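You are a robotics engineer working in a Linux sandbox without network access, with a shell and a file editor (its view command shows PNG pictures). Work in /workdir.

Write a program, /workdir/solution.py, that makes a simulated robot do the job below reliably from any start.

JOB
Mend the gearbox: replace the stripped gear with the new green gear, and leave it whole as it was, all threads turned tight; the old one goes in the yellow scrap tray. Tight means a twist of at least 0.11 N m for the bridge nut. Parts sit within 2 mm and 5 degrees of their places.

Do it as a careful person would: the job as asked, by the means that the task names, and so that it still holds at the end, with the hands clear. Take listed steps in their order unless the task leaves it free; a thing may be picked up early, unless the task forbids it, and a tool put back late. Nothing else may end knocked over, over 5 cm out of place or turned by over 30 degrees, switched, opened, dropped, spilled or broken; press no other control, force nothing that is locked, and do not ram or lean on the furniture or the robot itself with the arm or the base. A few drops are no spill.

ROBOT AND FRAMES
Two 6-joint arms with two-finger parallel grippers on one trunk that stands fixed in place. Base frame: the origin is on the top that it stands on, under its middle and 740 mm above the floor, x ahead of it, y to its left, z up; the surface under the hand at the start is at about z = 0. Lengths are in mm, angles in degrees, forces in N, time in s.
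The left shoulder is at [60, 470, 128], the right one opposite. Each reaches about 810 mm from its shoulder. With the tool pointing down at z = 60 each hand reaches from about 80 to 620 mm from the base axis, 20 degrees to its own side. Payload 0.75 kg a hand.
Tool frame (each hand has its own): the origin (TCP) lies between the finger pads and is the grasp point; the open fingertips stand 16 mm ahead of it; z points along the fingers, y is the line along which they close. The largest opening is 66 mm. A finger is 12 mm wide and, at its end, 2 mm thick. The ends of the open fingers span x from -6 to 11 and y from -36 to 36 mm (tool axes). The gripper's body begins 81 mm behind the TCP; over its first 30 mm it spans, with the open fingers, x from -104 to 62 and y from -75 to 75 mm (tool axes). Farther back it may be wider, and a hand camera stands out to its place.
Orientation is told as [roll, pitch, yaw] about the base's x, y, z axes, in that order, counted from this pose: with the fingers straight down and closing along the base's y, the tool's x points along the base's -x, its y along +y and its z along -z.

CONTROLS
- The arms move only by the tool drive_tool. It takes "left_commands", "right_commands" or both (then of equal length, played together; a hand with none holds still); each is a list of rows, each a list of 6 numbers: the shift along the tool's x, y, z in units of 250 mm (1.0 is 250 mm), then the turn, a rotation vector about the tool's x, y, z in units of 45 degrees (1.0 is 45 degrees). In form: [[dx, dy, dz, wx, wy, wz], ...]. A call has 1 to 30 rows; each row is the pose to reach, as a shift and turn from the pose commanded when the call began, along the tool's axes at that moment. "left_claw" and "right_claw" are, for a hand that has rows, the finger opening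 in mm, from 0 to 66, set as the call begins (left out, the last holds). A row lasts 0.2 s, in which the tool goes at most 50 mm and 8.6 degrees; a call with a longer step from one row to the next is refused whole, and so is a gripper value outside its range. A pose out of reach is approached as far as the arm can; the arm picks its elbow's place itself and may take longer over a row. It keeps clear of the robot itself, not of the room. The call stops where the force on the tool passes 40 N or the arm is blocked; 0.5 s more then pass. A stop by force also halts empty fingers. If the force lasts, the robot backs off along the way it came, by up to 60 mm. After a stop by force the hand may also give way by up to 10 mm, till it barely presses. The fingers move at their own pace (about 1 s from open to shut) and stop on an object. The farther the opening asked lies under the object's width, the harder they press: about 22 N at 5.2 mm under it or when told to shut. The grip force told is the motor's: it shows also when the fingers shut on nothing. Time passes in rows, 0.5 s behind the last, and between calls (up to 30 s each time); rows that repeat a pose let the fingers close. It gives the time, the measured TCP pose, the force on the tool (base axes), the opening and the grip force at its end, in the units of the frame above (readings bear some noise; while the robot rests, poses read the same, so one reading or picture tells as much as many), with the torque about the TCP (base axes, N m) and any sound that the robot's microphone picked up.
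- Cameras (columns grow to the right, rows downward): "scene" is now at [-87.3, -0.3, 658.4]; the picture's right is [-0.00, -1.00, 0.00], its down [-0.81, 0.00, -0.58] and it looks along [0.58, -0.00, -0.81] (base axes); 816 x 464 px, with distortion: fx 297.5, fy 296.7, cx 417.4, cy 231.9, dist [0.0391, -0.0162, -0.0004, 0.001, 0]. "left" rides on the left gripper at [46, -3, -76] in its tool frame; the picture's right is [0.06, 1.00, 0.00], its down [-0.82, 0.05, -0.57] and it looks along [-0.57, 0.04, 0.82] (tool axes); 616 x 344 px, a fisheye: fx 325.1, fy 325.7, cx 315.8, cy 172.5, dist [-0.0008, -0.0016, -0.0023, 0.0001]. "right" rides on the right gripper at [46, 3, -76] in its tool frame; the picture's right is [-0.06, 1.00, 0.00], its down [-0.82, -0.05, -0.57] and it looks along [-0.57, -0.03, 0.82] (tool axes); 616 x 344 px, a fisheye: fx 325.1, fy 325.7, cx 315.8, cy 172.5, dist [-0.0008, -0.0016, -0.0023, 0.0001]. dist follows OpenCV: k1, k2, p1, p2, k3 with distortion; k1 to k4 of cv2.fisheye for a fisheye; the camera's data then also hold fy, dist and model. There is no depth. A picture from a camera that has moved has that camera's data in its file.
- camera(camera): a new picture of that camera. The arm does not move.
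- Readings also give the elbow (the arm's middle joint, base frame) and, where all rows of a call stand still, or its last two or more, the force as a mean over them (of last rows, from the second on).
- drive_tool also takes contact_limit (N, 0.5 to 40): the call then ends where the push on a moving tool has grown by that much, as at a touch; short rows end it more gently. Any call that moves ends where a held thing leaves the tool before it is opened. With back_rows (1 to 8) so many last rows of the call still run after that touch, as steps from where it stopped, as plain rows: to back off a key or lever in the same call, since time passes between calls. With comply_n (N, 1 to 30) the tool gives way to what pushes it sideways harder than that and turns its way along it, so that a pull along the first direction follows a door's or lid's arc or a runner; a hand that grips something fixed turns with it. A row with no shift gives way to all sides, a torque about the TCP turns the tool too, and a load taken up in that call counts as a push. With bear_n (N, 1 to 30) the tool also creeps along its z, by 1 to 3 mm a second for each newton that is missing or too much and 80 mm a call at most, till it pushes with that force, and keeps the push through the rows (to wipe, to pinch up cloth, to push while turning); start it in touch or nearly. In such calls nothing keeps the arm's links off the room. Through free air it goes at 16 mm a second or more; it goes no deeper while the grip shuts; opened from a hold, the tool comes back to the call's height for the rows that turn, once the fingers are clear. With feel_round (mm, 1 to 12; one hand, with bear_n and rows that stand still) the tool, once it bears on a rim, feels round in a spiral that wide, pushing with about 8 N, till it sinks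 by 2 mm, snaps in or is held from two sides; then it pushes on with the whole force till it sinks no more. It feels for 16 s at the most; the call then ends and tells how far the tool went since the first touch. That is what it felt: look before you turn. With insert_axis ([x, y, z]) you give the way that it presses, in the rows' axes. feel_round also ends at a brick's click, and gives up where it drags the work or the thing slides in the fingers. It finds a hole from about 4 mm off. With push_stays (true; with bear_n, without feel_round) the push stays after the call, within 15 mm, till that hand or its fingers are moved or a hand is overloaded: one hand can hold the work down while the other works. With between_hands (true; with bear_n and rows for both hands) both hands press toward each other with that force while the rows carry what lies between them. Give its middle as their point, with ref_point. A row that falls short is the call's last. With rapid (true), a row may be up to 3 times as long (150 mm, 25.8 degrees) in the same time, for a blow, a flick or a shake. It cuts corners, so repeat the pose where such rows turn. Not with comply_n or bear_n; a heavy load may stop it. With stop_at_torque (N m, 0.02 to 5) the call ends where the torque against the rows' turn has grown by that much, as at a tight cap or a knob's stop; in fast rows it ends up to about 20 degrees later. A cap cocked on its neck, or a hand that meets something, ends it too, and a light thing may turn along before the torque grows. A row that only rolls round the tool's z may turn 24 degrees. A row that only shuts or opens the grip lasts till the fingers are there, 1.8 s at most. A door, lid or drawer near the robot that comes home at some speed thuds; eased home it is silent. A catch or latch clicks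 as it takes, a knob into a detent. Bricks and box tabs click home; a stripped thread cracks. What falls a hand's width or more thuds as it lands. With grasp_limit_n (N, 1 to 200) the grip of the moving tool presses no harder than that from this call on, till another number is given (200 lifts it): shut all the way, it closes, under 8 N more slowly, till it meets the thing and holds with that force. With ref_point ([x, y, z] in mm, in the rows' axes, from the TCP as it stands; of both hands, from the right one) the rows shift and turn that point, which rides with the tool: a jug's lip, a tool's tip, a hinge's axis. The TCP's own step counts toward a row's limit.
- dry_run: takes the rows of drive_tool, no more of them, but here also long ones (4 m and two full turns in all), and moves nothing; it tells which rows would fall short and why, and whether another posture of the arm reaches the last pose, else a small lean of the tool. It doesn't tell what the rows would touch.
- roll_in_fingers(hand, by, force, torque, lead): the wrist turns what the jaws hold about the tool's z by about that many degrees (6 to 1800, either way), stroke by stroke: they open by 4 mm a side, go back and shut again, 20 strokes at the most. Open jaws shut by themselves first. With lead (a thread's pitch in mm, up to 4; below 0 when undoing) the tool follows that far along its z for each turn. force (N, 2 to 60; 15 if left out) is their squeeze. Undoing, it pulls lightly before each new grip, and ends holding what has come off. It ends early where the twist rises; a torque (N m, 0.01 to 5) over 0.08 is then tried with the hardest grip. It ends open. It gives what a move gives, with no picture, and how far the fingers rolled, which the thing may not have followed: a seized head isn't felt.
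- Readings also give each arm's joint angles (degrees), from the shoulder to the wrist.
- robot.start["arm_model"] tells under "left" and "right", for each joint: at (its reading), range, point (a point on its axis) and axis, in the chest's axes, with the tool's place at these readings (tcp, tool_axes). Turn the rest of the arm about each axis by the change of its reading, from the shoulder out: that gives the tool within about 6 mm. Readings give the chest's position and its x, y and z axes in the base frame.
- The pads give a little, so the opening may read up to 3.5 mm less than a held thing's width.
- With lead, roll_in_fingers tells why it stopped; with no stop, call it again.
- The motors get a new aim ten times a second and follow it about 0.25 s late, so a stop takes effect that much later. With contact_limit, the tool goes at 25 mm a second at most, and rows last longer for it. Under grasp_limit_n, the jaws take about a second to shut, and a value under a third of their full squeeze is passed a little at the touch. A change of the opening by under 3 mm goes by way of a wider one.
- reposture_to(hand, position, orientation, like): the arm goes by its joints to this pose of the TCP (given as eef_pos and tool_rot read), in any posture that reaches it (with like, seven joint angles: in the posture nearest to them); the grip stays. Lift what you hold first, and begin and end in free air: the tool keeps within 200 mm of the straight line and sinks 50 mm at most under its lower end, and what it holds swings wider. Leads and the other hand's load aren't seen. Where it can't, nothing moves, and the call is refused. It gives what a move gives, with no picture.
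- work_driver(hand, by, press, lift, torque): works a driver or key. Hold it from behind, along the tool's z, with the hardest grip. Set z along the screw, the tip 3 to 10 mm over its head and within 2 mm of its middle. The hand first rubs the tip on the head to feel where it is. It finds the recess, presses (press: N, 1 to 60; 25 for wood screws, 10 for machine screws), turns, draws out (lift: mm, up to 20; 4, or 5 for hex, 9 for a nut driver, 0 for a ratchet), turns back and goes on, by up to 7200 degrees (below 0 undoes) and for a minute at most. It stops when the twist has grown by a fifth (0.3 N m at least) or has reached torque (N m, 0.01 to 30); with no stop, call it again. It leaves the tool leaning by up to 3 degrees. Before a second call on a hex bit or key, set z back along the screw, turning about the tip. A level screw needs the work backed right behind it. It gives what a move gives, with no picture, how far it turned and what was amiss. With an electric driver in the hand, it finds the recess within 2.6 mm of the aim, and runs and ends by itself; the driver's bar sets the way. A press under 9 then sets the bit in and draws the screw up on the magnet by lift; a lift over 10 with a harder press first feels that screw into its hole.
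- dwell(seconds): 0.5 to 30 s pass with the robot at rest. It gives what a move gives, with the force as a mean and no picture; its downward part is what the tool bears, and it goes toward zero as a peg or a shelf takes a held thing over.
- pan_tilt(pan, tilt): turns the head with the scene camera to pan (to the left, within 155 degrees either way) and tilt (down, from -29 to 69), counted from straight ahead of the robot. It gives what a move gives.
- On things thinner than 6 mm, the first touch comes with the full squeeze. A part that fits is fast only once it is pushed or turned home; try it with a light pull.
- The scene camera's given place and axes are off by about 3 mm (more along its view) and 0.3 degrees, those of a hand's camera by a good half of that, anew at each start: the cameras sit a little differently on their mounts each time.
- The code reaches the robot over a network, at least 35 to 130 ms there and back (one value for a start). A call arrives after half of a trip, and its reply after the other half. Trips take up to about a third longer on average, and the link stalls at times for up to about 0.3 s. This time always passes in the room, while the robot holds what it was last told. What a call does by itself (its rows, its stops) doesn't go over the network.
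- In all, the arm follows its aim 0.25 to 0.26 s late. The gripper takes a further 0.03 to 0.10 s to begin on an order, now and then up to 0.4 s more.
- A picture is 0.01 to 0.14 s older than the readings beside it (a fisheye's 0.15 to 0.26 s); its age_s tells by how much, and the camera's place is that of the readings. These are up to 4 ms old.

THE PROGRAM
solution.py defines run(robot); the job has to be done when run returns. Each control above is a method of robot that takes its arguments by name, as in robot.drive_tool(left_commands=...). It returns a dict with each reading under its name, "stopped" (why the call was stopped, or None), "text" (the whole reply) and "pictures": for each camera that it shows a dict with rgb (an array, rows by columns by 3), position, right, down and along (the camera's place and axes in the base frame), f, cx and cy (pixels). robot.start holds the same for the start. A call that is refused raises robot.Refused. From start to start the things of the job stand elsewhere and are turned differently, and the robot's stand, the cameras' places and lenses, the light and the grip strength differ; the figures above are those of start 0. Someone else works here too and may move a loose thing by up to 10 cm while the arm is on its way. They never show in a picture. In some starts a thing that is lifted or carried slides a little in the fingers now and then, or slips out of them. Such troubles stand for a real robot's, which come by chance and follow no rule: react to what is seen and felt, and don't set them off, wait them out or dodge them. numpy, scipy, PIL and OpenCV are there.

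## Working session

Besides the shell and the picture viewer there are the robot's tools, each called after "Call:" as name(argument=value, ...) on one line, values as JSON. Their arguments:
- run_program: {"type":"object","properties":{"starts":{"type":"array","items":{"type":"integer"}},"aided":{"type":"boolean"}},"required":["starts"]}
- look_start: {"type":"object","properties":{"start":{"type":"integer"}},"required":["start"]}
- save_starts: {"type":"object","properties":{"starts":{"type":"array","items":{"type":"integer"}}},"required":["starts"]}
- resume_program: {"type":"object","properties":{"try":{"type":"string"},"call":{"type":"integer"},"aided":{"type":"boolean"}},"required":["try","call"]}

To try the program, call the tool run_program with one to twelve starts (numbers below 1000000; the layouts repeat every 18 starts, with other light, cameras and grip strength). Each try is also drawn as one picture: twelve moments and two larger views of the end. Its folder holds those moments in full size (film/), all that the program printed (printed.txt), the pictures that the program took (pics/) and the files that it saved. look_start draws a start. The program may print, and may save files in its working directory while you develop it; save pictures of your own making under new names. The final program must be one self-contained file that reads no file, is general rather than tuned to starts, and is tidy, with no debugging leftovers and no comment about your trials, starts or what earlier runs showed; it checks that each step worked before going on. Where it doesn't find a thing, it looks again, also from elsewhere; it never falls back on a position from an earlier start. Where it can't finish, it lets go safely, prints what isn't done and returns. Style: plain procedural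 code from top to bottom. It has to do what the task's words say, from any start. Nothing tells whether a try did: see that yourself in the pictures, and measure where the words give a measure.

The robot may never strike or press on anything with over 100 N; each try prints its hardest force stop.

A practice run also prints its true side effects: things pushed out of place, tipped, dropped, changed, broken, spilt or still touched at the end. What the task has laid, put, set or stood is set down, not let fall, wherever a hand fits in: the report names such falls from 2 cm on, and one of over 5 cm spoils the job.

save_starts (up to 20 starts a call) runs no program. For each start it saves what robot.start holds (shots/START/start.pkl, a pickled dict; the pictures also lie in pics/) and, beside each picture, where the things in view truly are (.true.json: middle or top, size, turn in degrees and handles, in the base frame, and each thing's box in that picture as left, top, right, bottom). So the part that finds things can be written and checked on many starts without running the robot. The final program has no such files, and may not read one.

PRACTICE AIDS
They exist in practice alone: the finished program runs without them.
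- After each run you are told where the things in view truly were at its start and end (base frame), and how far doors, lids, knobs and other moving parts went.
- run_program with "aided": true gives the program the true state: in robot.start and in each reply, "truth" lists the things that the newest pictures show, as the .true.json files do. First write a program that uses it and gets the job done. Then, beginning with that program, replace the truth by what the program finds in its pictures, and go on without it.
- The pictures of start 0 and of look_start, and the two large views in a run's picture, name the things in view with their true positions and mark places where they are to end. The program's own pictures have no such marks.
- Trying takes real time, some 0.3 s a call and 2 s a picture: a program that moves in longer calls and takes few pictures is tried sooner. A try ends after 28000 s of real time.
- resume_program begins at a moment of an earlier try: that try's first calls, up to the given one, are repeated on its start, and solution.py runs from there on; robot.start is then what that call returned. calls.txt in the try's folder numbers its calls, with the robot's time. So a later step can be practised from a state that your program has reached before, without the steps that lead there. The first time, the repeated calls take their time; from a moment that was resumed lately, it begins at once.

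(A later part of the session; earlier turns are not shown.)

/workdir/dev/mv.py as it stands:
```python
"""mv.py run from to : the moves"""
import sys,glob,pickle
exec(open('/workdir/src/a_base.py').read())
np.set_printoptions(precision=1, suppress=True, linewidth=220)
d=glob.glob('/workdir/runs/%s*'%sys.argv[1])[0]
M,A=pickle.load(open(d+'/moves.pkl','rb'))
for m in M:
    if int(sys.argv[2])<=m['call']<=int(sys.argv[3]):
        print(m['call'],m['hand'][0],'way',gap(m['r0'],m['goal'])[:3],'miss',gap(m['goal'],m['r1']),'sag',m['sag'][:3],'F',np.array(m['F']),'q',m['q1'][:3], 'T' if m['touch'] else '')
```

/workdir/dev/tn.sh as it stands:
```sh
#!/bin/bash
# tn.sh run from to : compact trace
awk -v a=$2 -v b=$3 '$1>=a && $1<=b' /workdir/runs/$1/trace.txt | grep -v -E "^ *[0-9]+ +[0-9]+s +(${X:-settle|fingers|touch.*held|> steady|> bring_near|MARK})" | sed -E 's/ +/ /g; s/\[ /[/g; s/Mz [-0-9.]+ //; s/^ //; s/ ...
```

```bash
cd /workdir && X="centre|stroke|spin|fingers|watch" W=190 dev/tn.sh 050_start212 548 612 | head -70; python3 dev/mv.py 050_start212 562 572
```

```text
548 TRUE  bridge nut [0, 90, 91] y40 t0; bridge nut [-1, -90, 91] y-17 t0; 
548 locate left old gear 35.0 -> True 0.74/203 [91.2 79. 20.1][-0.2 -0.7 135.2]
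549 settle left 1.5 -> [93.5 81.2 62.7] yaw 45.8 F[0.4 -1.1 2.4] w 65.6
550 locate left old gear 15.0 -> True 0.77/209 [90.3 79.2 20.3][-0.5 -0.7 135.3]
553 settle left 1.0 -> [91.5 81.8 55.6] yaw 45.2 F[-2.3 1.9 -1.4] w 65.6
555 locate left old gear 8.0 -> True 0.76/205 [90.3 79.9 20.2][-0.9 -0.6 135.5]
555 settle left 1.2 3.0 -> [93.3 81.7 40.7] yaw 45.0 F[3.4 -0.8 1.7] w 65.6
556 take left old gear -> [92.3 81.4 40.5] yaw 44.9 F[3.4 -3.2 0.2] w 49.7 held [90.3 79.9 20.2][-0.9 -0.6 135.5]
558 TRUE stripped gear [86, 80, 51] y-60 t1
558 inspect left -> 0.73/154 0.73/154 0.72/152 0.73/153 off [-0.2 -0.4 -0.5 -0.6 -0.1 -0.3]
561 travel left -> [79.6 172.9 109.3] yaw 89.6 F[4.4 -5.6 -0.2] w 49.7 held [79.5 169.2 89.3][-0.3 0.8 179.9]
562 TRUE stripped gear [76, 168, 93] y-16 t2
562 locate left tray 35.0 -> True 0.71/88 [91.3 216.2 20.3][0.2 -0.4 1.6]
562 > set_down left
564 travel left -> [90.4 219.6 77.5] yaw 89.8 F[-0.1 -1.4 2.8] w 49.7 held [90.2 215.9 57.6][0.3 -1.3 -179.9]
565 TRUE stripped gear [85, 213, 61] y-16 t2
565 inspect left -> 0.35/77 0.37/83 0.41/92 0.33/73 off [-0.2 -0.4 -0.5 -0.6 -0.1 -0.3]
568 settle left 1.5 -> [90.8 219.8 54.5] yaw 89.6 F[-3.9 2.8 0.5] w 49.7 held [90.5 216.4 34.5][0. -0.3 179.9]
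569 touch [93. 216.5 50.9] yaw 90.1 F[-1.2 0.7 11.7] w 49.7 held [92.9 212.7 31. ][0.8 -1.7 -179.5]
570 touch [92.7 217.1 71.9] yaw 90.4 F[1.1 -1.7 -3.1] w 49.7 held [92.6 213.3 52. ][0.3 -1.7 -179.3]
570 SETBACK the old gear meets something where it is to lie
570 STEP 9 scrap old gear
570 > rest right
570 > set_down left
573 travel left -> [-84.6 101. 70.2] yaw 90.2 F[-0.7 -0.3 1.5] w 49.7 held [-84.6 97.6 50.2][0.7 0.2 -179.5]
574 TRUE stripped gear [-86, 97, 55] y-16 t0
574 inspect left -> 0.67/148 0.68/150 0.65/146 0.66/146 off [-0.1 -0.7 4.6 -0.7 -0. -0. ]
576 settle left 1.5 -> [-87.3 103.6 55. ] yaw 90.0 F[2. -5.2 -1.2] w 49.7 held [-87.2 99.8 30. ][0.4 0. -180. ]
577 touch [-85.2 102. 44.7] yaw 90.1 F[0.5 0.4 8.6] w 49.7 held [-85. 98.1 19.7][0.8 -0.4 -179.8]
578 let_go left 62.7 -> [-84.7 102.5 43.2] yaw 89.9 F[0. -0.6 -1.1] w 62.9
580 TRUE stripped gear [-87, 97, 30] y-16 t0
580 locate left old gear 35.0 -> True 0.77/203 [-84.3 97.8 20.5][0.7 -0.9 -180. ]
580 > rest right
580 > pick left old gear
583 travel left 66.0 -> [-84.1 100.9 86.2] yaw 89.8 F[-2. 5.1 -0.9] w 65.9
584 locate left old gear 35.0 -> True 0.73/200 [-84.3 97.8 20.1][0.9 -1.1 -179.9]
587 settle left 1.5 -> [-84.4 101.3 61.4] yaw 89.9 F[1.6 -4.7 -1. ] w 65.9
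588 locate left old gear 15.0 -> True 0.74/204 [-83.7 98.2 20.4][1.1 -0.7 -179.7]
589 settle left 1.0 -> [-84.2 101.6 56.7] yaw 89.7 F[1.7 0. 2.3] w 65.9
591 locate left old gear 8.0 -> True 0.73/201 [-83.7 98.9 19.7][1.2 0. -179.5]
591 settle left 1.2 3.0 -> [-83.5 102.2 41.2] yaw 89.8 F[0. 0.6 2.4] w 65.9
592 take left old gear -> [-84.7 101.9 40.5] yaw 89.7 F[0.2 -1.6 -0.8] w 50.0 held [-83.7 98.9 19.7][1.2 0. -179.5]
594 TRUE stripped gear [-87, 100, 52] y-16 t1
594 inspect left -> 0.63/140 0.63/140 0.64/141 0.64/140 off [-0.1 -0.2 0.1 0.6 -0.1 -0.3]
597 travel left -> [91.7 176.5 107.9] yaw 90.1 F[0.5 -1.8 1.4] w 50.0 held [91.5 172.7 87.5][-0.3 -0.6 -179.7]
598 TRUE stripped gear [88, 171, 95] y-16 t2
598 locate left tray 35.0 -> True 0.82/87 [92.2 216.2 19.8][0.3 -0.9 1.3]
598 > set_down left
600 travel left -> [90.6 221. 73.9] yaw 90.0 F[0.1 0.3 2. ] w 50.0 held [90.2 217.2 53.5][-0.8 -0.6 -179.9]
601 TRUE stripped gear [85, 215, 61] y-16 t2
601 inspect left -> 0.35/77 0.37/81 0.34/75 0.31/68 off [-0.1 -0.2 0.1 0.6 -0.1 -0.3]
604 settle left 1.5 -> [91.9 220.4 53.6] yaw 89.8 F[-2.1 1.6 1.1] w 50.0 held [91.6 216.7 33.2][-0.4 -0.2 -180. ]
605 touch [93.3 217.4 46.5] yaw 89.7 F[0.6 0.2 7.8] w 50.0 held [93.2 213.5 26.1][-0.1 0.8 180. ]
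606 let_go left 63.0 -> [92.1 217.5 45.9] yaw 89.7 F[-1.9 1.2 -0.6] w 62.9
608 TRUE stripped gear [87, 210, 34] y-16 t0
608 locate left old gear 35.0 -> False 0.18/40 [93.2 213.5 26.1][-0.1 0.8 180. ]
608 locate left old gear 25.0 -> False 0.18/40 0.18/40 0.04/3 [93.2 213.5 26.1][-0.1 0.8 180. ]
608 on_yellow left -> True
608 > clear_away
608 > rest left
611 travel left -> [-52.2 417.8 202.8] yaw 0.2 F[0. -2. 1.6] w 62.9
611 > rest right
564 l way [  0.8   1.6 -39.1] miss [-1.2 -0.1  5.5 -0.8 -0.1  0.1] sag [ 1.6 -1.9  9.3] F [-0.1 -1.4  2.8] q [41.4 20.7 93.6] 
566 l way [ -0.1  -0.3 -23.7] miss [-0.8  1.2  4.  -0.3 -0.1  0.1] sag [ 2.  -1.9  7.9] F [ 0.7 -0.7  2.4] q [41.4 22.3 95. ] 
567 l way [ 0.8 -1.2 -4. ] miss [-1.9  0.9  1.   0.2  0.  -0.1] sag [ 2.3 -2.4  6.5] F [-2.7  3.   0.8] q [41.6 22.6 95. ] 
568 l way [ 1.9 -0.9 -1. ] miss [-0.8  0.1  0.5  0.2  0.  -0.2] sag [ 3.  -2.7  6.1] F [-3.9  2.8  0.5] q [41.6 22.9 94.7] 
569 l way [  0.8  -0.1 -14.5] miss [ 1.4 -3.2 10.9 -1.1 -0.4  0.5] sag [ 3.2 -2.7  5.9] F [-1.2  0.7 11.7] q [41.5 23.3 95.2] T
570 l way [ 0.  0. 21.] miss [-0.3  0.6 -0.   0.   0.3  0.2] sag [ 3.2 -2.7  5.9] F [ 1.1 -1.7 -3.1] q [41.4 21.5 93.6] T
571 l way [-0.  0. 60.] miss [ 0.1 -0.1 -1.1 -0.1  0.1 -0.2] sag [ 3.2 -2.7  5.9] F [ 0.1  0.3 -2.7] q [41.3 17.7 87.6] 
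```

```bash
cd /workdir && wc -l src/*.py && cat src/f_job.py
```

```text
   67 src/a_base.py
  161 src/b_shapes.py
  268 src/c_vision.py
  233 src/d_arm.py
  216 src/e_look.py
  521 src/f_job.py
 1466 total
# ---------------------------------------------------------------- picking up and setting down

def grasp_for(hand, name, M, way):
    """Of the poses that are the same to a part lying at M, the one that the hand grasps best; None if there is none."""
    points, around, ranked = hand_points(way.opening), things(hand, name), []
    for angle in PARTS[name].spins:
        G = spun(M, angle) @ way.grasp
        room = clearance(np.array([apply(raised(G, z), points) for z in (0, 12, 25, 50)]), around)
        level = abs(G[2, 1]) < .55 or S.arm[hand].held == name
        q, reached = posture(hand, raised(G, 45)) if room > 3 and level else (None, False)
        if reached:
            awry = norm(gap(facing(hand), spun(M, angle))[3:])
            ranked.append((awry / 12 + abs(q[5] - angles(hand)[5]) / 40 - min(room, 12), angle))
    return spun(M, min(ranked)[1]) if ranked else None


def free_spot(hand, wish, taker):
    """The place on the board nearest to the wish where the held part is out of the way and the taker can grasp it."""
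    name, way = S.arm[hand].held, S.arm[hand].way
    part, around = PARTS[name], things(hand, name) + S.blocked
    places = [(x, y) for x in (-108, -88, 88, 108, 128) for y in range(-260, 261, 20)]
    for room, takers in ((22, [taker]), (10, [taker]), (10, [])):
        for place in sorted(places, key=lambda p: np.hypot(p[0] - wish[0], p[1] - wish[1])):
            P = pose((*place, BOARD_TOP))
            points = apply(P @ way.lying, underside(part.shape))
            footprint = points * [1, 1, 0] + [0, 0, BOARD_TOP + 10]
            if clearance(np.vstack([points, footprint]), around) > room:
                M = grasp_for(hand, name, P @ way.lying, way)
                if M is not None and all(grasp_for(h, name, P @ part.lying, part) is not None for h in takers):
                    return M
    raise Setback('there is no room for the ' + name)


def take(hand, name, way):
    """Shut the fingers on a part."""
    a = S.arm[hand]
    fingers(hand, 0)
    if not way.width - 5 < width(hand) < way.width + 4:
        fingers(hand, min(66, way.width + 10))
        raise Setback('the fingers did not get hold of the ' + name)
    a.held, a.way, a.grip, a.square = name, way, inv(tool(hand)) @ S.at.pop(name), way is PARTS[name]
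    S.fitted.discard(name)


def let_go(hand, opening):
    a = S.arm[hand]
    S.at[a.held], a.held = carried(hand), None
    fingers(hand, opening)


def pick(hand, name, way):
    """Pick up a part that lies on the board."""
    for _ in range(4):
        if name in S.lost:
            search(hand, name)
        M = grasp_for(hand, name, S.at[name], way)
        if M is None:
            raise Setback('the %s hand cannot get at the %s' % (hand, name))
        S.at[name] = M
        travel(hand, raised(M @ way.grasp, 45), way.opening)
        if not spot(hand, photograph(hand), name):
            S.lost.add(name)
        elif norm(gap(M, S.at[name]) * [1, 1, 1, 0, 0, 1]) < 15:
            settle(hand, raised(S.at[name] @ way.grasp, 22), 1.5)
            if locate(hand, photograph(hand), name, [S.at[name]], 15):
                break
    else:
        raise Setback('the %s does not show clearly' % name)
    settle(hand, raised(S.at[name] @ way.grasp, 15), 1)
    move(hand, S.at[name] @ way.grasp, 6)
    if not locate(hand, photograph(hand), name, [S.at[name]], 8):
        raise Setback('the %s is not between the fingers' % name)
    settle(hand, S.at[name] @ way.grasp, 1.2, 3)
    take(hand, name, way)
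    move(hand, raised(tool(hand), 25), 8)
    inspect(hand, photograph(hand))


def back_out(hand, z, why):
    """Lift the held part to a height and give up this grip on it, since it may no longer sit square in the fingers."""
    a = S.arm[hand]
    a.square = False
    move(hand, raised(tool(hand), z - carried(hand)[2, 3]), 3, touch=True)
    raise Setback('the %s %s' % (a.held, why))


def set_down(hand, M):
    """Set the held part down at a pose; gives a picture of it there."""
    name, way = S.arm[hand].held, S.arm[hand].way
    travel(hand, raised(carrying(hand, M), 30))
    inspect(hand, photograph(hand))
    settle(hand, raised(carrying(hand, M), 12), 1.5)
    move(hand, raised(carrying(hand, M), -2), 3, 2, touch=True)
    if carried(hand)[2, 3] > M[2, 3] + 8:
        back_out(hand, M[2, 3] + 30, 'meets something where it is to lie')
    let_go(hand, min(way.opening, width(hand) + 13))
    move(hand, tool(hand) @ pose((0, 0, -35)), 12)
    c = photograph(hand)
    if not spot(hand, c, name):
        S.lost.add(name)
    return c


def park(hand, wish, taker):
    """Set the held part down on the board. A place where that fails is not tried again."""
    M = free_spot(hand, wish, taker)
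    S.blocked.append((PARTS[S.arm[hand].held].shape, M))
    set_down(hand, M)
    S.blocked.pop()


def bring_near(name, hand='right'):
    """Where a hand cannot grasp a part as it has to, move the part, by any grasp of either hand, to where it can."""
    part = PARTS[name]
    for _ in range(4):
        for h, a in S.arm.items():
            if a.held and not (h == hand and a.square):
                park(h, (-88, -S.box[1, 3]), hand)
        if name in S.lost:
            search(hand, name)
        if S.arm[hand].held or grasp_for(hand, name, S.at[name], part) is not None:
            if not S.arm[OTHER[hand]].steadying:
                rest(OTHER[hand])
            return
        rest(OTHER[hand])
        able = [(h, way) for way in [part] + part.spare for h in (hand, OTHER[hand])
                if grasp_for(h, name, S.at[name], way) is not None]
        if not able:
            S.lost.add(name)
            break
        h, way = able[0]
        rest(OTHER[h])
        pick(h, name, way)
    raise Setback('the %s cannot be brought to where the %s hand gets at it' % (name, hand))


# ---------------------------------------------------------------- work on the gearbox

PITCH, STROKE = .8, 300
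THREAD_TOP = 90  # the height of a nut that is just on its thread
SWING = 115  # the tool's height at which open fingers clear the bridge's ribs
NUT_OPENING = 26.5
TIGHT = .22  # N m as read, which includes the wrist's friction
# Offsets for the left hand to try a part at over a pin. They favour the shoulder's side: a sinking hand drifts outward.
SPIRAL = np.array([(r * np.sin(2.4 * i - 2.8) - .3, r * np.cos(2.4 * i - 2.8) + .6)
                   for i, r in enumerate([0, *np.linspace(1.5, 3.2, 12)])])


def over_seat(name, z, x=0, y=0, yaw=0):
    part = PARTS[name]
    return pose((x, part.seat[1] + y, z), turn([0, 0, yaw])) @ facing(part.hand)


def fit(name, z):
    S.at[name] = over_seat(name, z)
    S.fitted.add(name)


def leave(hand, z, opening):
    """Leave the held part on the gearbox."""
    name = S.arm[hand].held
    let_go(hand, opening)
    fit(name, z)


def steady(hand):
    """Press the frame down at this hand's end, with the open fingertips on its plate."""
    a = S.arm[hand]
    if a.steadying and S.now[hand + '_ft_force'][2] > 4:
        return
    get_bearings(hand)
    leaning = facing(hand) @ pose((0, -92, 0), turn([50, 0, 0]) @ pointing(0, 0, 90))
    travel(hand, pose((0, 25 * SIDE[hand], 135)) @ leaning, 42)
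    watch(hand)
    settle(hand, raised(leaning, 115), 2)
    settle(hand, raised(leaning, 84), 2)
    watch(hand)
    settle(hand, raised(leaning, 80), 1.2)
    move(hand, pose((-4, 0, 61)) @ leaning, 3, touch=True)  # a sinking hand drifts outward
    a.steadying = True
    if not 65 < tool(hand)[2, 3] < 78:
        travel(hand, raised(leaning, 135))
        raise Setback('the %s hand did not come to rest on the frame' % hand)


def approach(hand, goal, opening=None):
    """Go to a pose over the gearbox and look. The other hand steadies the frame as soon as it has room to."""
    if tool(hand)[1, 3] * SIDE[hand] > -25:
        steady(OTHER[hand])
    get_bearings(hand)
    travel(hand, goal, opening)
    steady(OTHER[hand])
    watch(hand)


def come_over(hand, G, opening):
    """Bring the open fingers round a part of the gearbox."""
    approach(hand, raised(G, 28), opening)
    settle(hand, raised(G, 16), 1.5)
    watch(hand)
    settle(hand, raised(G, 14), 1)
    move(hand, G, 6)
    settle(hand, G, .9)


def come_over_nut(hand, name):
    come_over(hand, over_seat(name, SWING - PARTS[name].grasp[2, 3]) @ PARTS[name].grasp, NUT_OPENING)


def centre(hand, name, z, near):
    """Stand the tool upright over a nut, turned as it is."""
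    R = tool(hand)[:3, :3]
    settle(hand, pose((*PARTS[name].seat[:2], z), turn(np.degrees(np.cross(R[:, 2], [0, 0, -1]))) @ R), near)


def stroke(hand, name, way, pace=20, **more):
    """Swing the open fingers back, take the nut and turn it: way 1 undoes it. Tells whether the twist stopped it."""
    part, z = PARTS[name], S.at[name][2, 3]
    centre(hand, name, SWING, 1.6)
    spin(hand, -way * STROKE / 2 - SIDE[hand] * angles(hand)[5])
    centre(hand, name, SWING, 1.5)
    centre(hand, name, z + part.grasp[2, 3], 1.1)
    fingers(hand, 0)
    if abs(width(hand) - part.width) > 4:
        if width(hand) < part.width / 2:
            lose(name, S.at[name])
        fingers(hand, NUT_OPENING)
        raise Setback('the fingers did not get hold of the ' + name)
    start = angles(hand)[5]
    stopped = spin(hand, way * STROKE, way * PITCH * STROKE / 360, pace, **more)
    z += way * PITCH * abs(angles(hand)[5] - start) / 360
    fit(name, np.clip(z, part.seat[2], THREAD_TOP))
    return stopped


def unscrew(hand, name):
    come_over_nut(hand, name)
    for strokes in (int((THREAD_TOP + .7 - S.at[name][2, 3]) / PITCH * 360 / STROKE) + 1, 2, 2):
        for _ in range(strokes):
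            if width(hand) < NUT_OPENING - 3:
                fingers(hand, NUT_OPENING)
            stroke(hand, name, 1)
        G = tool(hand)
        take(hand, name, PARTS[name])
        move(hand, raised(G, 7), 2, 2, touch=True)
        sight(hand, photograph(hand))
        if carried(hand)[2, 3] > THREAD_TOP + 3:
            move(hand, raised(tool(hand), 12), 5)
            return
        move(hand, G, 2, touch=True)
        leave(hand, THREAD_TOP, NUT_OPENING)
    raise Setback('the %s does not come off' % name)


def take_on_seat(hand, name):
    come_over(hand, over_seat(name, S.at[name][2, 3]) @ PARTS[name].grasp, PARTS[name].opening)
    take(hand, name, PARTS[name])


def look_on_seat(hand, name):
    """See whether a part that has gone missing over its seat has come to lie on it."""
    part, old = PARTS[name], S.at[name]
    travel(hand, over_seat(name, part.seat[2] + 35) @ part.grasp, 66)
    c = photograph(hand)
    for z in part.seat[2] + np.array([0, 6, 12]):
        if locate(hand, c, name, [over_seat(name, z)], 10) and norm(S.at[name][:2, 3] - part.seat[:2]) < 5:
            return fit(name, THREAD_TOP if 'nut' in name else max(S.at[name][2, 3], part.seat[2] + 1))
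        lose(name, old)


def fetch(hand, name):
    """Get a part into a hand, from the gearbox or the board."""
    part = PARTS[name]
    if name in S.lost and hand == part.hand and norm(S.at[name][:2, 3] - part.seat[:2]) < 15:
        look_on_seat(hand, name)
    if name in S.fitted:
        if 'nut' in name:
            return unscrew(hand, name)
        take_on_seat(hand, name)
        move(hand, raised(tool(hand), (132 if name == 'bridge' else 98) - carried(hand)[2, 3]), 3)
        return watch(hand)
    bring_near(name, hand)
    if not S.arm[hand].held:
        pick(hand, name, part)


def take_off(name):
    """Take a part off the gearbox and set it down on the board."""
    hand = PARTS[name].hand
    fetch(hand, name)
    wish = {'bridge': (88, -40), 'old gear': (-88, -S.box[1, 3])}.get(name, (-88, 140 * SIDE[hand]))
    park(hand, wish, 'left' if name == 'old gear' else hand)


def lower(hand, z, *offset):
    """Lower the held part toward a height over its seat, pressing lightly at most; tells the height that it gets to."""
    while True:
        before = carried(hand)[2, 3]
        move(hand, carrying(hand, over_seat(S.arm[hand].held, max(z, before - 12), *offset)), 2, 2, touch=True)
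        if z >= before - 12 or carried(hand)[2, 3] > before - 6:
            return carried(hand)[2, 3]


def line_up(hand, z, *offset):
    M = over_seat(S.arm[hand].held, z, *offset)
    settle(hand, carrying(hand, M), 1.2)
    watch(hand)
    settle(hand, carrying(hand, M))


def feel_in(hand, blocked, depth):
    """Try the held part at one offset after another, till it sinks below the height at which a pin's top blocks it."""
    name = S.arm[hand].held
    for i, offset in enumerate(SPIRAL * [1, SIDE[hand]]):
        above = carrying(hand, over_seat(name, blocked + 3.5, *offset))
        if i:
            move(hand, above, 3, touch=True)
            settle(hand, above, .8, 2)
        z = lower(hand, blocked - depth, *offset)
        if z < blocked - .35 * depth or z < blocked - 1 and lower(hand, z - depth, *offset) < blocked - .35 * depth:
            return offset
    back_out(hand, blocked + 8, 'does not go on')


def bring_over(name, height):
    hand = PARTS[name].hand
    fetch(hand, name)
    approach(hand, carrying(hand, over_seat(name, height)))
    if (PARTS[name].grasp @ S.arm[hand].grip)[2, 2] < np.cos(np.radians(10)):
        back_out(hand, height, 'has tipped in the fingers')


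def fit_gear(name):
    part, hand = PARTS[name], PARTS[name].hand
    bring_over(name, 103)
    line_up(hand, PIN_TOP + 5)
    feel_in(hand, PIN_TOP - .5, 9)
    for yaw in (0, 4, -4, 8, -8, 0):
        if lower(hand, PLATE_TOP - 4, 0, 0, yaw) < PLATE_TOP + 3:
            leave(hand, PLATE_TOP, part.opening)
            move(hand, raised(tool(hand), 45), 10)
            return watch(hand)
    back_out(hand, 98, 'does not mesh')


def twist_pulley(hand, high, angle):
    """Turn the white gear by its pulley and press it down, so that its teeth find their gaps."""
    come_over(hand, grasp((0, WHITE_Y, PULLEY_SEAT + high + 10), 0), 44)
    fingers(hand, 0)
    spin(hand, angle, pace=2)
    move(hand, raised(tool(hand), -high - 3), 2, touch=True)
    fingers(hand, 44)


def rock(hand):
    """Nudge the bridge to either side with loose fingers, so that an end that rests on its stud drops on."""
    G = over_seat('bridge', PILLAR_TOP + 4) @ PARTS['bridge'].grasp
    for x in (0, -5, 5, -5, 0):
        move(hand, pose((x, 0, 0)) @ G, 1.5, touch=True)


def guide_white_gear(hand):
    """Lower the hanging white gear on to its pin, without pressing: where it misses, its pulley is seen to ride up."""
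    for offset in SPIRAL * [1, SIDE[hand]]:
        line_up(hand, 123, *offset)
        settle(hand, carrying(hand, over_seat('bridge', 113.5, *offset)), .8, 3)
        if rise(hand, photograph(hand), HANGING['bridge'][3:5], PLATE, carried(hand)) < 3:
            if lower(hand, 102.5, *offset) < 107:
                return
            break
        move(hand, raised(tool(hand), 10), 2)  # straight up, since a pull to the side may prise the pulley off
    back_out(hand, 128, 'does not go on')


def fit_bridge(name):
    """Put the bridge on. Where it stays high, the white gear stands on the new one, or else an end on its stud."""
    part, hand = PARTS[name], PARTS[name].hand
    bring_over(name, 134)
    guide_white_gear(hand)
    line_up(hand, STUD_TOP + 4)
    lower(hand, PILLAR_TOP - 6, *feel_in(hand, STUD_TOP, 9))
    for twist in (6, -12, 18, -12, 6):
        leave(hand, PILLAR_TOP + 1, 31)
        if end_rise() > 5:
            rock(hand)
        travel(hand, over_seat(name, 108) @ part.grasp, 66)
        c, seat = photograph(hand), over_seat(name, PILLAR_TOP)
        pulley, right_end = rise(hand, c, SHAFT[:2], PLATE, seat), rise(hand, c, PLATE, SHAFT, seat)
        if max(pulley, right_end, end_rise() - 2) < 3.5:
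            return fit(name, PILLAR_TOP)
        if pulley > 3.5 and right_end < 11:
            twist_pulley(hand, pulley, twist)
        take_on_seat(hand, name)
        lower(hand, PILLAR_TOP - 6)
    back_out(hand, 132, 'does not come down on its pillars')


def screw_on(name):
    part, hand = PARTS[name], PARTS[name].hand
    if name in S.fitted:
        come_over_nut(hand, name)
    else:
        bring_over(name, 107)
        line_up(hand, STUD_TOP + 5)
        feel_in(hand, STUD_TOP + .3, 6)
        lower(hand, THREAD_TOP - 4)
        watch(hand)
        if carried(hand)[2, 3] > THREAD_TOP + 3 or norm(carried(hand)[:2, 3] - part.seat[:2]) > 2.9:
            back_out(hand, STUD_TOP + 8, 'is beside its stud')
        leave(hand, THREAD_TOP, NUT_OPENING)
        centre(hand, name, SWING + 5, 1.6)
        watch(hand)
    for _ in range(12):
        near_seat = S.at[name][2, 3] < part.seat[2] + 1.2
        if not stroke(hand, name, -1, 10.5 if near_seat else 20, stop_at_torque=.15):
            fingers(hand, NUT_OPENING)
            continue
        twists = []
        while len(twists) < 8 and max(twists, default=0) < .3:
            spin(hand, -2.5, pace=2)
            twists.append(S.now[hand + '_moment'][2])
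        drive(hand, [S.arm[hand].aim] * 3, NUT_OPENING)
        if np.mean(sorted(twists)[-3:]) > TIGHT and S.at[name][2, 3] < part.seat[2] + 2:
            return move(hand, raised(tool(hand), 22), 10)
        steady(OTHER[hand])
    raise Setback('the %s does not get tight' % name)


def scrap(name):
    """Set the old gear down in the tray."""
    hand = 'left'
    rest('right')
    for thing in sorted(S.lost & {name, 'tray'}):
        search(hand, thing)
    if name in S.at and np.abs(apply(inv(S.at['tray']), S.at[name][:3, 3])[:2]).max() < 32:
        return
    fetch(hand, name)
    for _ in range(3):
        x, y = S.at['tray'][:2, 3]
        travel(hand, carrying(hand, pose((x, y - 45, 85)) @ facing(hand)))
        if not spot(hand, photograph(hand), 'tray'):
            search(hand, 'tray')
        if norm(S.at['tray'][:2, 3] - [x, y]) < 15:
            break
    M = pose((*S.at['tray'][:2, 3], BOARD_TOP + 4)) @ facing(hand)
    if not on_yellow(hand, set_down(hand, M), M):
        S.lost.add('tray')
        raise Setback('the %s does not show in the tray' % name)


# ---------------------------------------------------------------- the job

def begin(robot):
    S.robot, S.now, S.arm = robot, {}, {hand: SimpleNamespace() for hand in SIDE}
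    S.box, S.scene_eye, S.at, S.fitted, S.lost, S.blocked = np.eye(4), None, {}, set(), set(), []
    for name in ('old gear', 'bridge', 'left nut', 'right nut'):
        fit(name, PARTS[name].seat[2])
    hear(robot.start)
    for hand in SIDE:
        meet_arm(hand)


def find_things():
    """Find the gearbox with the head's camera, if need be with the arms aside and the head turned; then the rest."""
    if S.scene_eye is None and not survey(S.robot.start['pictures']['scene']):
        for hand in SIDE:
            move(hand, pose((250, 330 * SIDE[hand], 250), pointing(0, 0, 0)))
        for pan, tilt in ((0, 54), (0, 42), (20, 54), (-20, 54)):
            hear(S.robot.pan_tilt(pan=pan, tilt=tilt))
            if survey(S.robot.camera(camera='scene')['pictures']['scene']):
                break
        else:
            raise Setback('the gearbox is nowhere to be seen')
    rest('left')
    if 'tray' in S.lost:
        search('left', 'tray')
    bring_near('new gear')


def clear_away():
    """Set down whatever the hands still hold and take them out of the way, the steadying one last."""
    for hand in sorted(SIDE, key=lambda h: S.arm[h].steadying):
        for _ in range(3):
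            try:
                if S.arm[hand].held:
                    park(hand, (-88, 60 * SIDE[hand]), hand)
                rest(hand)
                break
            except Setback as why:
                print('Setback:', why)


def succeeds(step, *args):
    for _ in range(7):
        try:
            step(*args)
            return True
        except Setback as why:
            print('Setback:', why)
    return False


STEPS = [('find the things', find_things),
         ('take the left nut off', take_off, 'left nut'),
         ('take the right nut off', take_off, 'right nut'),
         ('take the bridge off', take_off, 'bridge'),
         ('take the old gear off', take_off, 'old gear'),
         ('put the new gear on', fit_gear, 'new gear'),
         ('put the bridge back', fit_bridge, 'bridge'),
         ('screw the right nut tight', screw_on, 'right nut'),
         ('screw the left nut tight', screw_on, 'left nut'),
         ('put the old gear in the tray', scrap, 'old gear')]


def run(robot):
    begin(robot)
    for i, (_, *step) in enumerate(STEPS):
        if not succeeds(*step):
            print('Not done:', ', '.join(words for words, *_ in STEPS[i:]))
            break
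    clear_away()
```

```bash
cd /workdir && cat src/d_arm.py && cat dev/build.py
```

```text
# ---------------------------------------------------------------- the arms

USED = [0, 1, 3, 4, 5, 6]  # the joints that move
PLAY = np.array([.28, .62, .3, .1, .05, .22])  # how far friction holds each joint behind its aim
ROW = np.array([250, 250, 250, 45, 45, 45])


def hear(reply):
    S.now.update(reply)
    for hand, a in S.arm.items():
        a.read = pose(S.now[hand + '_eef_pos'], pointing(*S.now[hand + '_tool_rot']))
    return reply


def meet_arm(hand):
    """An arm's joints and camera. Its error takes a read pose to the true one, its sag to the commanded one."""
    a, model, c = S.arm[hand], S.now['arm_model'][hand], S.now['pictures'][hand]
    chest = pose(S.now['chest position'], from_axes(S.now['chest axes']))
    axes = np.array(model['axis'])[USED] @ chest[:3, :3].T
    a.axes, a.points = axes / norm(axes, axis=1, keepdims=True), apply(chest, np.array(model['point'])[USED])
    a.zero, a.end = np.array(model['at'])[USED], chest @ pose(model['tcp'], from_axes(model['tool_axes']))
    a.low, a.high = np.array(model['range'])[USED].T
    a.low[2], a.low[5], a.high[5] = 38, -np.inf, np.inf  # the elbow stays bent; the wrist's roll is checked afterwards
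    a.aim, a.sag, a.error, a.gain = a.read, np.zeros(6), np.zeros(6), 1.
    a.held, a.way, a.grip, a.steadying, a.sightings = None, None, None, False, []
    develop(c)
    a.told_mount = inv(a.read) @ camera_pose(c)
    a.mount = fit_mount(c, a.told_mount, width(hand))


def angles(hand):
    return np.array(S.now[hand + '_joint angles'])[USED]


def width(hand):
    return S.now[hand + '_grip_width']


def tool(hand):
    """The tool's true pose in the gearbox's frame."""
    return inv(S.box) @ shifted(S.arm[hand].read, S.arm[hand].error)


def as_read(hand, M):
    return shifted(S.box @ M, -S.arm[hand].error)


def doubts(a, read):
    """For each sighting of the gearbox, by how many mm the arm's error at a read pose may differ from that one's."""
    ways = [(gap(seen, read), norm(read[:3, 2] - seen[:3, 2])) for seen, _ in a.sightings]
    return np.array([norm(way[:3]) / 70 + abs(way[5]) / 150 + 5 * tilt + (1.2 if way is ways[-1][0] else 2.1)
                     for way, tilt in ways])


def carried(hand):
    return tool(hand) @ S.arm[hand].grip


def carrying(hand, M):
    return M @ inv(S.arm[hand].grip)


def forward(a, q):
    """The pose that would be read at these joint angles, and its change with each of them."""
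    M, axes, points = np.eye(4), [], []
    for axis, point, angle in zip(a.axes, a.points, q - a.zero):
        axes.append(M[:3, :3] @ axis)
        points.append(apply(M, point))
        R = turn(axis * angle)
        M = M @ pose(point - R @ point, R)
    M = M @ a.end
    return M, np.vstack([np.radians(np.cross(axes, M[:3, 3] - np.array(points))).T, np.array(axes).T])


def joints(a, goal, q):
    """The joint angles that come nearest to a pose, found from q on."""
    weight = np.array([1, 1, 1, 2, 2, 2.])
    for _ in range(40):
        M, J = forward(a, q)
        J, e = J * weight[:, None], gap(M, goal) * weight
        step = np.linalg.solve(J.T @ J + .01 * np.eye(6), J.T @ e)
        J = J * ~((q <= a.low) & (step < 0) | (q >= a.high) & (step > 0))
        step = np.linalg.solve(J.T @ J + .01 * np.eye(6), J.T @ e)
        q = np.clip(q + step / max(1, np.abs(step).max() / 25), a.low, a.high)
        if np.abs(step).max() < .003:
            break
    return q


def posture(hand, M):
    """The joint angles for a pose in the gearbox's frame, and whether they reach it."""
    a, goal, q = S.arm[hand], as_read(hand, M), S.arm[hand].zero.copy()
    x = a.end[:3, 0]
    q[5] += SIDE[hand] * np.degrees(np.arctan2(cross(x, goal[:3, 0]), x[:2] @ goal[:2, 0]))
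    q = joints(a, goal, q)
    q[5] = (q[5] + 180) % 360 - 180
    return q, norm(gap(forward(a, q)[0], goal)) < 1 and abs(q[5]) < 169


def lose(name, M):
    S.at[name] = pose((*M[:2, 3], BOARD_TOP)) @ PARTS[name].lying
    S.fitted.discard(name)
    S.lost.add(name)


def play(hand, rows, aim, claw=None, **more):
    """Play rows that end at aim, and notice a stop or the loss of what the hand holds."""
    a = S.arm[hand]
    more[hand + '_commands'] = (np.array(rows) / ROW).tolist()
    if claw is not None:
        more[hand + '_claw'] = float(claw)
    try:
        stopped = hear(S.robot.drive_tool(**more))['stopped']
    except S.robot.Refused as why:
        raise Setback('a move of the %s hand was refused: %s' % (hand, why))
    a.aim = aim
    if stopped:  # this sets both arms at ease where they are
        for arm in S.arm.values():
            arm.aim = shifted(arm.read, arm.sag)
    if stopped and a.held and 'stop_at_torque' not in more:
        hear(S.robot.dwell(seconds=1))
    if a.held and width(hand) < a.way.width * .6:
        name, a.held = a.held, None
        lose(name, carried(hand))
        play(hand, np.zeros((3, 6)), a.aim, a.way.opening)
        raise Setback('the %s slipped out of the fingers' % name)
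    return stopped


def drive(hand, poses, claw=None):
    start = inv(S.arm[hand].aim)
    stopped = play(hand, [gap(np.eye(4), start @ M) for M in poses], poses[-1], claw)
    if stopped:
        raise Setback('the %s hand was stopped: %s' % (hand, stopped))


def move(hand, goal, pace=25, hold=1, touch=False):
    """Go straight to a pose, leading each joint by its play. Unless it touches something, learn the sag from it."""
    a, goal, q = S.arm[hand], as_read(hand, goal), angles(hand)
    M, way = a.read, gap(a.read, goal)
    pull = gap(M, a.aim) - a.sag
    n = min(29 - hold, int(max(norm(way[:3]) / pace, norm((way - pull)[:3]) / 25, norm(way[3:]) / 6)) + 1)
    model, J = forward(a, q)
    lag = np.clip(np.linalg.lstsq(J, pull, rcond=1e-3)[0], -PLAY, PLAY)
    pull, poses = pull - J @ lag, []
    for t in np.arange(1, n + 1) / n:
        before, q = q, q + np.linalg.lstsq(J, gap(forward(a, q)[0], shifted(model, way * t)), rcond=1e-3)[0]
        J, lag = forward(a, q)[1], np.clip(lag + (q - before) * PLAY / .06, -PLAY, PLAY)
        poses.append(shifted(shifted(M, way * t), a.sag + J @ lag + pull * (1 - t)))
    drive(hand, poses + poses[-1:] * hold)
    if not touch:
        a.sag += .35 * gap(a.read, goal).clip(-4, 4)


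def settle(hand, goal, near=.6, tries=4):
    """Move again until the tool is near a pose. Where something keeps it off, that is not taken for sag."""
    sag = S.arm[hand].sag.copy()
    for _ in range(tries):
        if norm(gap(tool(hand), goal) / [1, 1, 2, 1.2, 1.2, 1.2]) > near:
            move(hand, goal)
    for _ in range(4):
        if norm(gap(tool(hand), goal)[:3]) > 4 and S.now[hand + '_ft_force'][2] < 4:
            move(hand, goal)
    if norm(gap(tool(hand), goal)[:3]) > 5:
        S.arm[hand].sag = sag
        raise Setback('something is in the way of the %s hand' % hand)


def fingers(hand, opening):
    """Open or shut the fingers, with the arm at ease where it is."""
    a = S.arm[hand]
    drive(hand, [shifted(a.read, a.sag)] * 2, opening)
    for _ in range(3):
        if abs(width(hand) - opening) > 2 and (opening or S.now[hand + '_finger_force'] < 10):
            drive(hand, [a.aim] * 2)


def spin(hand, angle, rise=0., pace=22, **more):
    """Roll the downward tool, anticlockwise as seen from above."""
    n = int(abs(angle) / pace) + 1
    rows = np.outer(np.arange(1, n + 1) / n, [0, 0, -rise, 0, 0, -angle])
    return play(hand, rows, S.arm[hand].aim @ pose(rows[-1, :3], turn(rows[-1, 3:])), **more)


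def sweep(a, q0, q1, step):
    """The read poses on the way between two postures, at most step mm and step / 5 degrees apart."""
    poses = [forward(a, q)[0] for q in np.linspace(q0, q1, 13)]
    longest = max(max(norm(d[:3]), 5 * norm(d[3:])) for d in map(gap, poses, poses[1:]))
    return [forward(a, q)[0] for q in np.linspace(q0, q1, int(12 * longest / step) + 2)]


def travel(hand, goal, opening=None):
    """Go up, across and down to a pose, as low as the things on the way allow, or else where there is most room."""
    a = S.arm[hand]
    if a.steadying:  # open wider first, so that no finger catches under the bridge
        fingers(hand, 54)
        move(hand, raised(tool(hand), 25), touch=True)
        a.steadying = False
    if a.sightings:  # expect the error that was seen in like postures
        weights = doubts(a, as_read(hand, goal)) ** -6
        a.error = np.average([error for _, error in a.sightings], 0, weights)
    opening = None if a.held else opening
    start, around, routes = tool(hand), things(hand) + [(BOARD, np.eye(4))], []
    points = hand_points(max(width(hand), opening or 0))
    if a.held:
        points = np.vstack([points, apply(a.grip, underside(HANGING[a.held]))])
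    for height in max(start[2, 3], goal[2, 3]) + np.arange(0, 130, 12):
        q0, q1 = (posture(hand, raised(M, height - M[2, 3]))[0] for M in (start, goal))
        q1[5] = q1[5].clip(-169, 169)
        way = [inv(S.box) @ shifted(M, a.error) for M in sweep(a, q0, q1, 10)]
        room = clearance(np.array([apply(M, points) for M in way]), around)
        routes.append((room + height / 20, height, way[0], q1))
        if room > 12:
            break
    _, height, top, q1 = max(routes)
    if room <= 12 and S.arm[OTHER[hand]].steadying:
        rest(OTHER[hand])
        return travel(hand, goal, opening)
    if height > start[2, 3] + 1:
        move(hand, top, hold=0)
    poses = [shifted(M, a.sag) for M in sweep(a, angles(hand), q1, 33)]
    for i in range(0, len(poses), 24):
        drive(hand, poses[i:i + 24], opening)
    if opening and abs(width(hand) - opening) > 2:
        fingers(hand, opening)
    q, reached = posture(hand, goal)
    move(hand, goal if reached else inv(S.box) @ shifted(forward(a, q)[0], a.error))


def rest(hand):
    goal = inv(S.box) @ pose((250, 330 * SIDE[hand], 200), pointing(0, 0, 0))
    if norm(gap(tool(hand), goal)) > 30:
        travel(hand, goal)
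"""build.py [clean] | [first last [run folder]]"""
import sys,glob
parts=[open(f).read().rstrip('\n') for f in sorted(glob.glob('/workdir/src/*.py'))]
s='\n\n\n'.join(parts)+'\n'
a=sys.argv[1:]
if a[:1]!=['clean']:
    first,last=(int(a[0]),int(a[1])) if a else (0,99)
    resume=glob.glob('/workdir/runs/%s*/mark%d.pkl'%(a[2],first))[0] if len(a)>2 else None
    s=s.replace('    _, height, top, q1 = max(routes)\n','    _, height, top, q1 = max(routes)\n    if room <= 12: note("TIGHT", hand, a.held, round(height), [round(r[0] - r[1] / 20) for r in routes], round(routes[0][1]))\n')
    s+='\nFIRST, LAST, RESUME = %d, %d, %r\n'%(first,last,resume)+open('/workdir/dev/hooks.py').read()
    if resume:
        import pickle; print(resume,'call',pickle.load(open(resume,'rb'))[0])
open('/workdir/solution.py','w').write(s); compile(s,'solution.py','exec')
```

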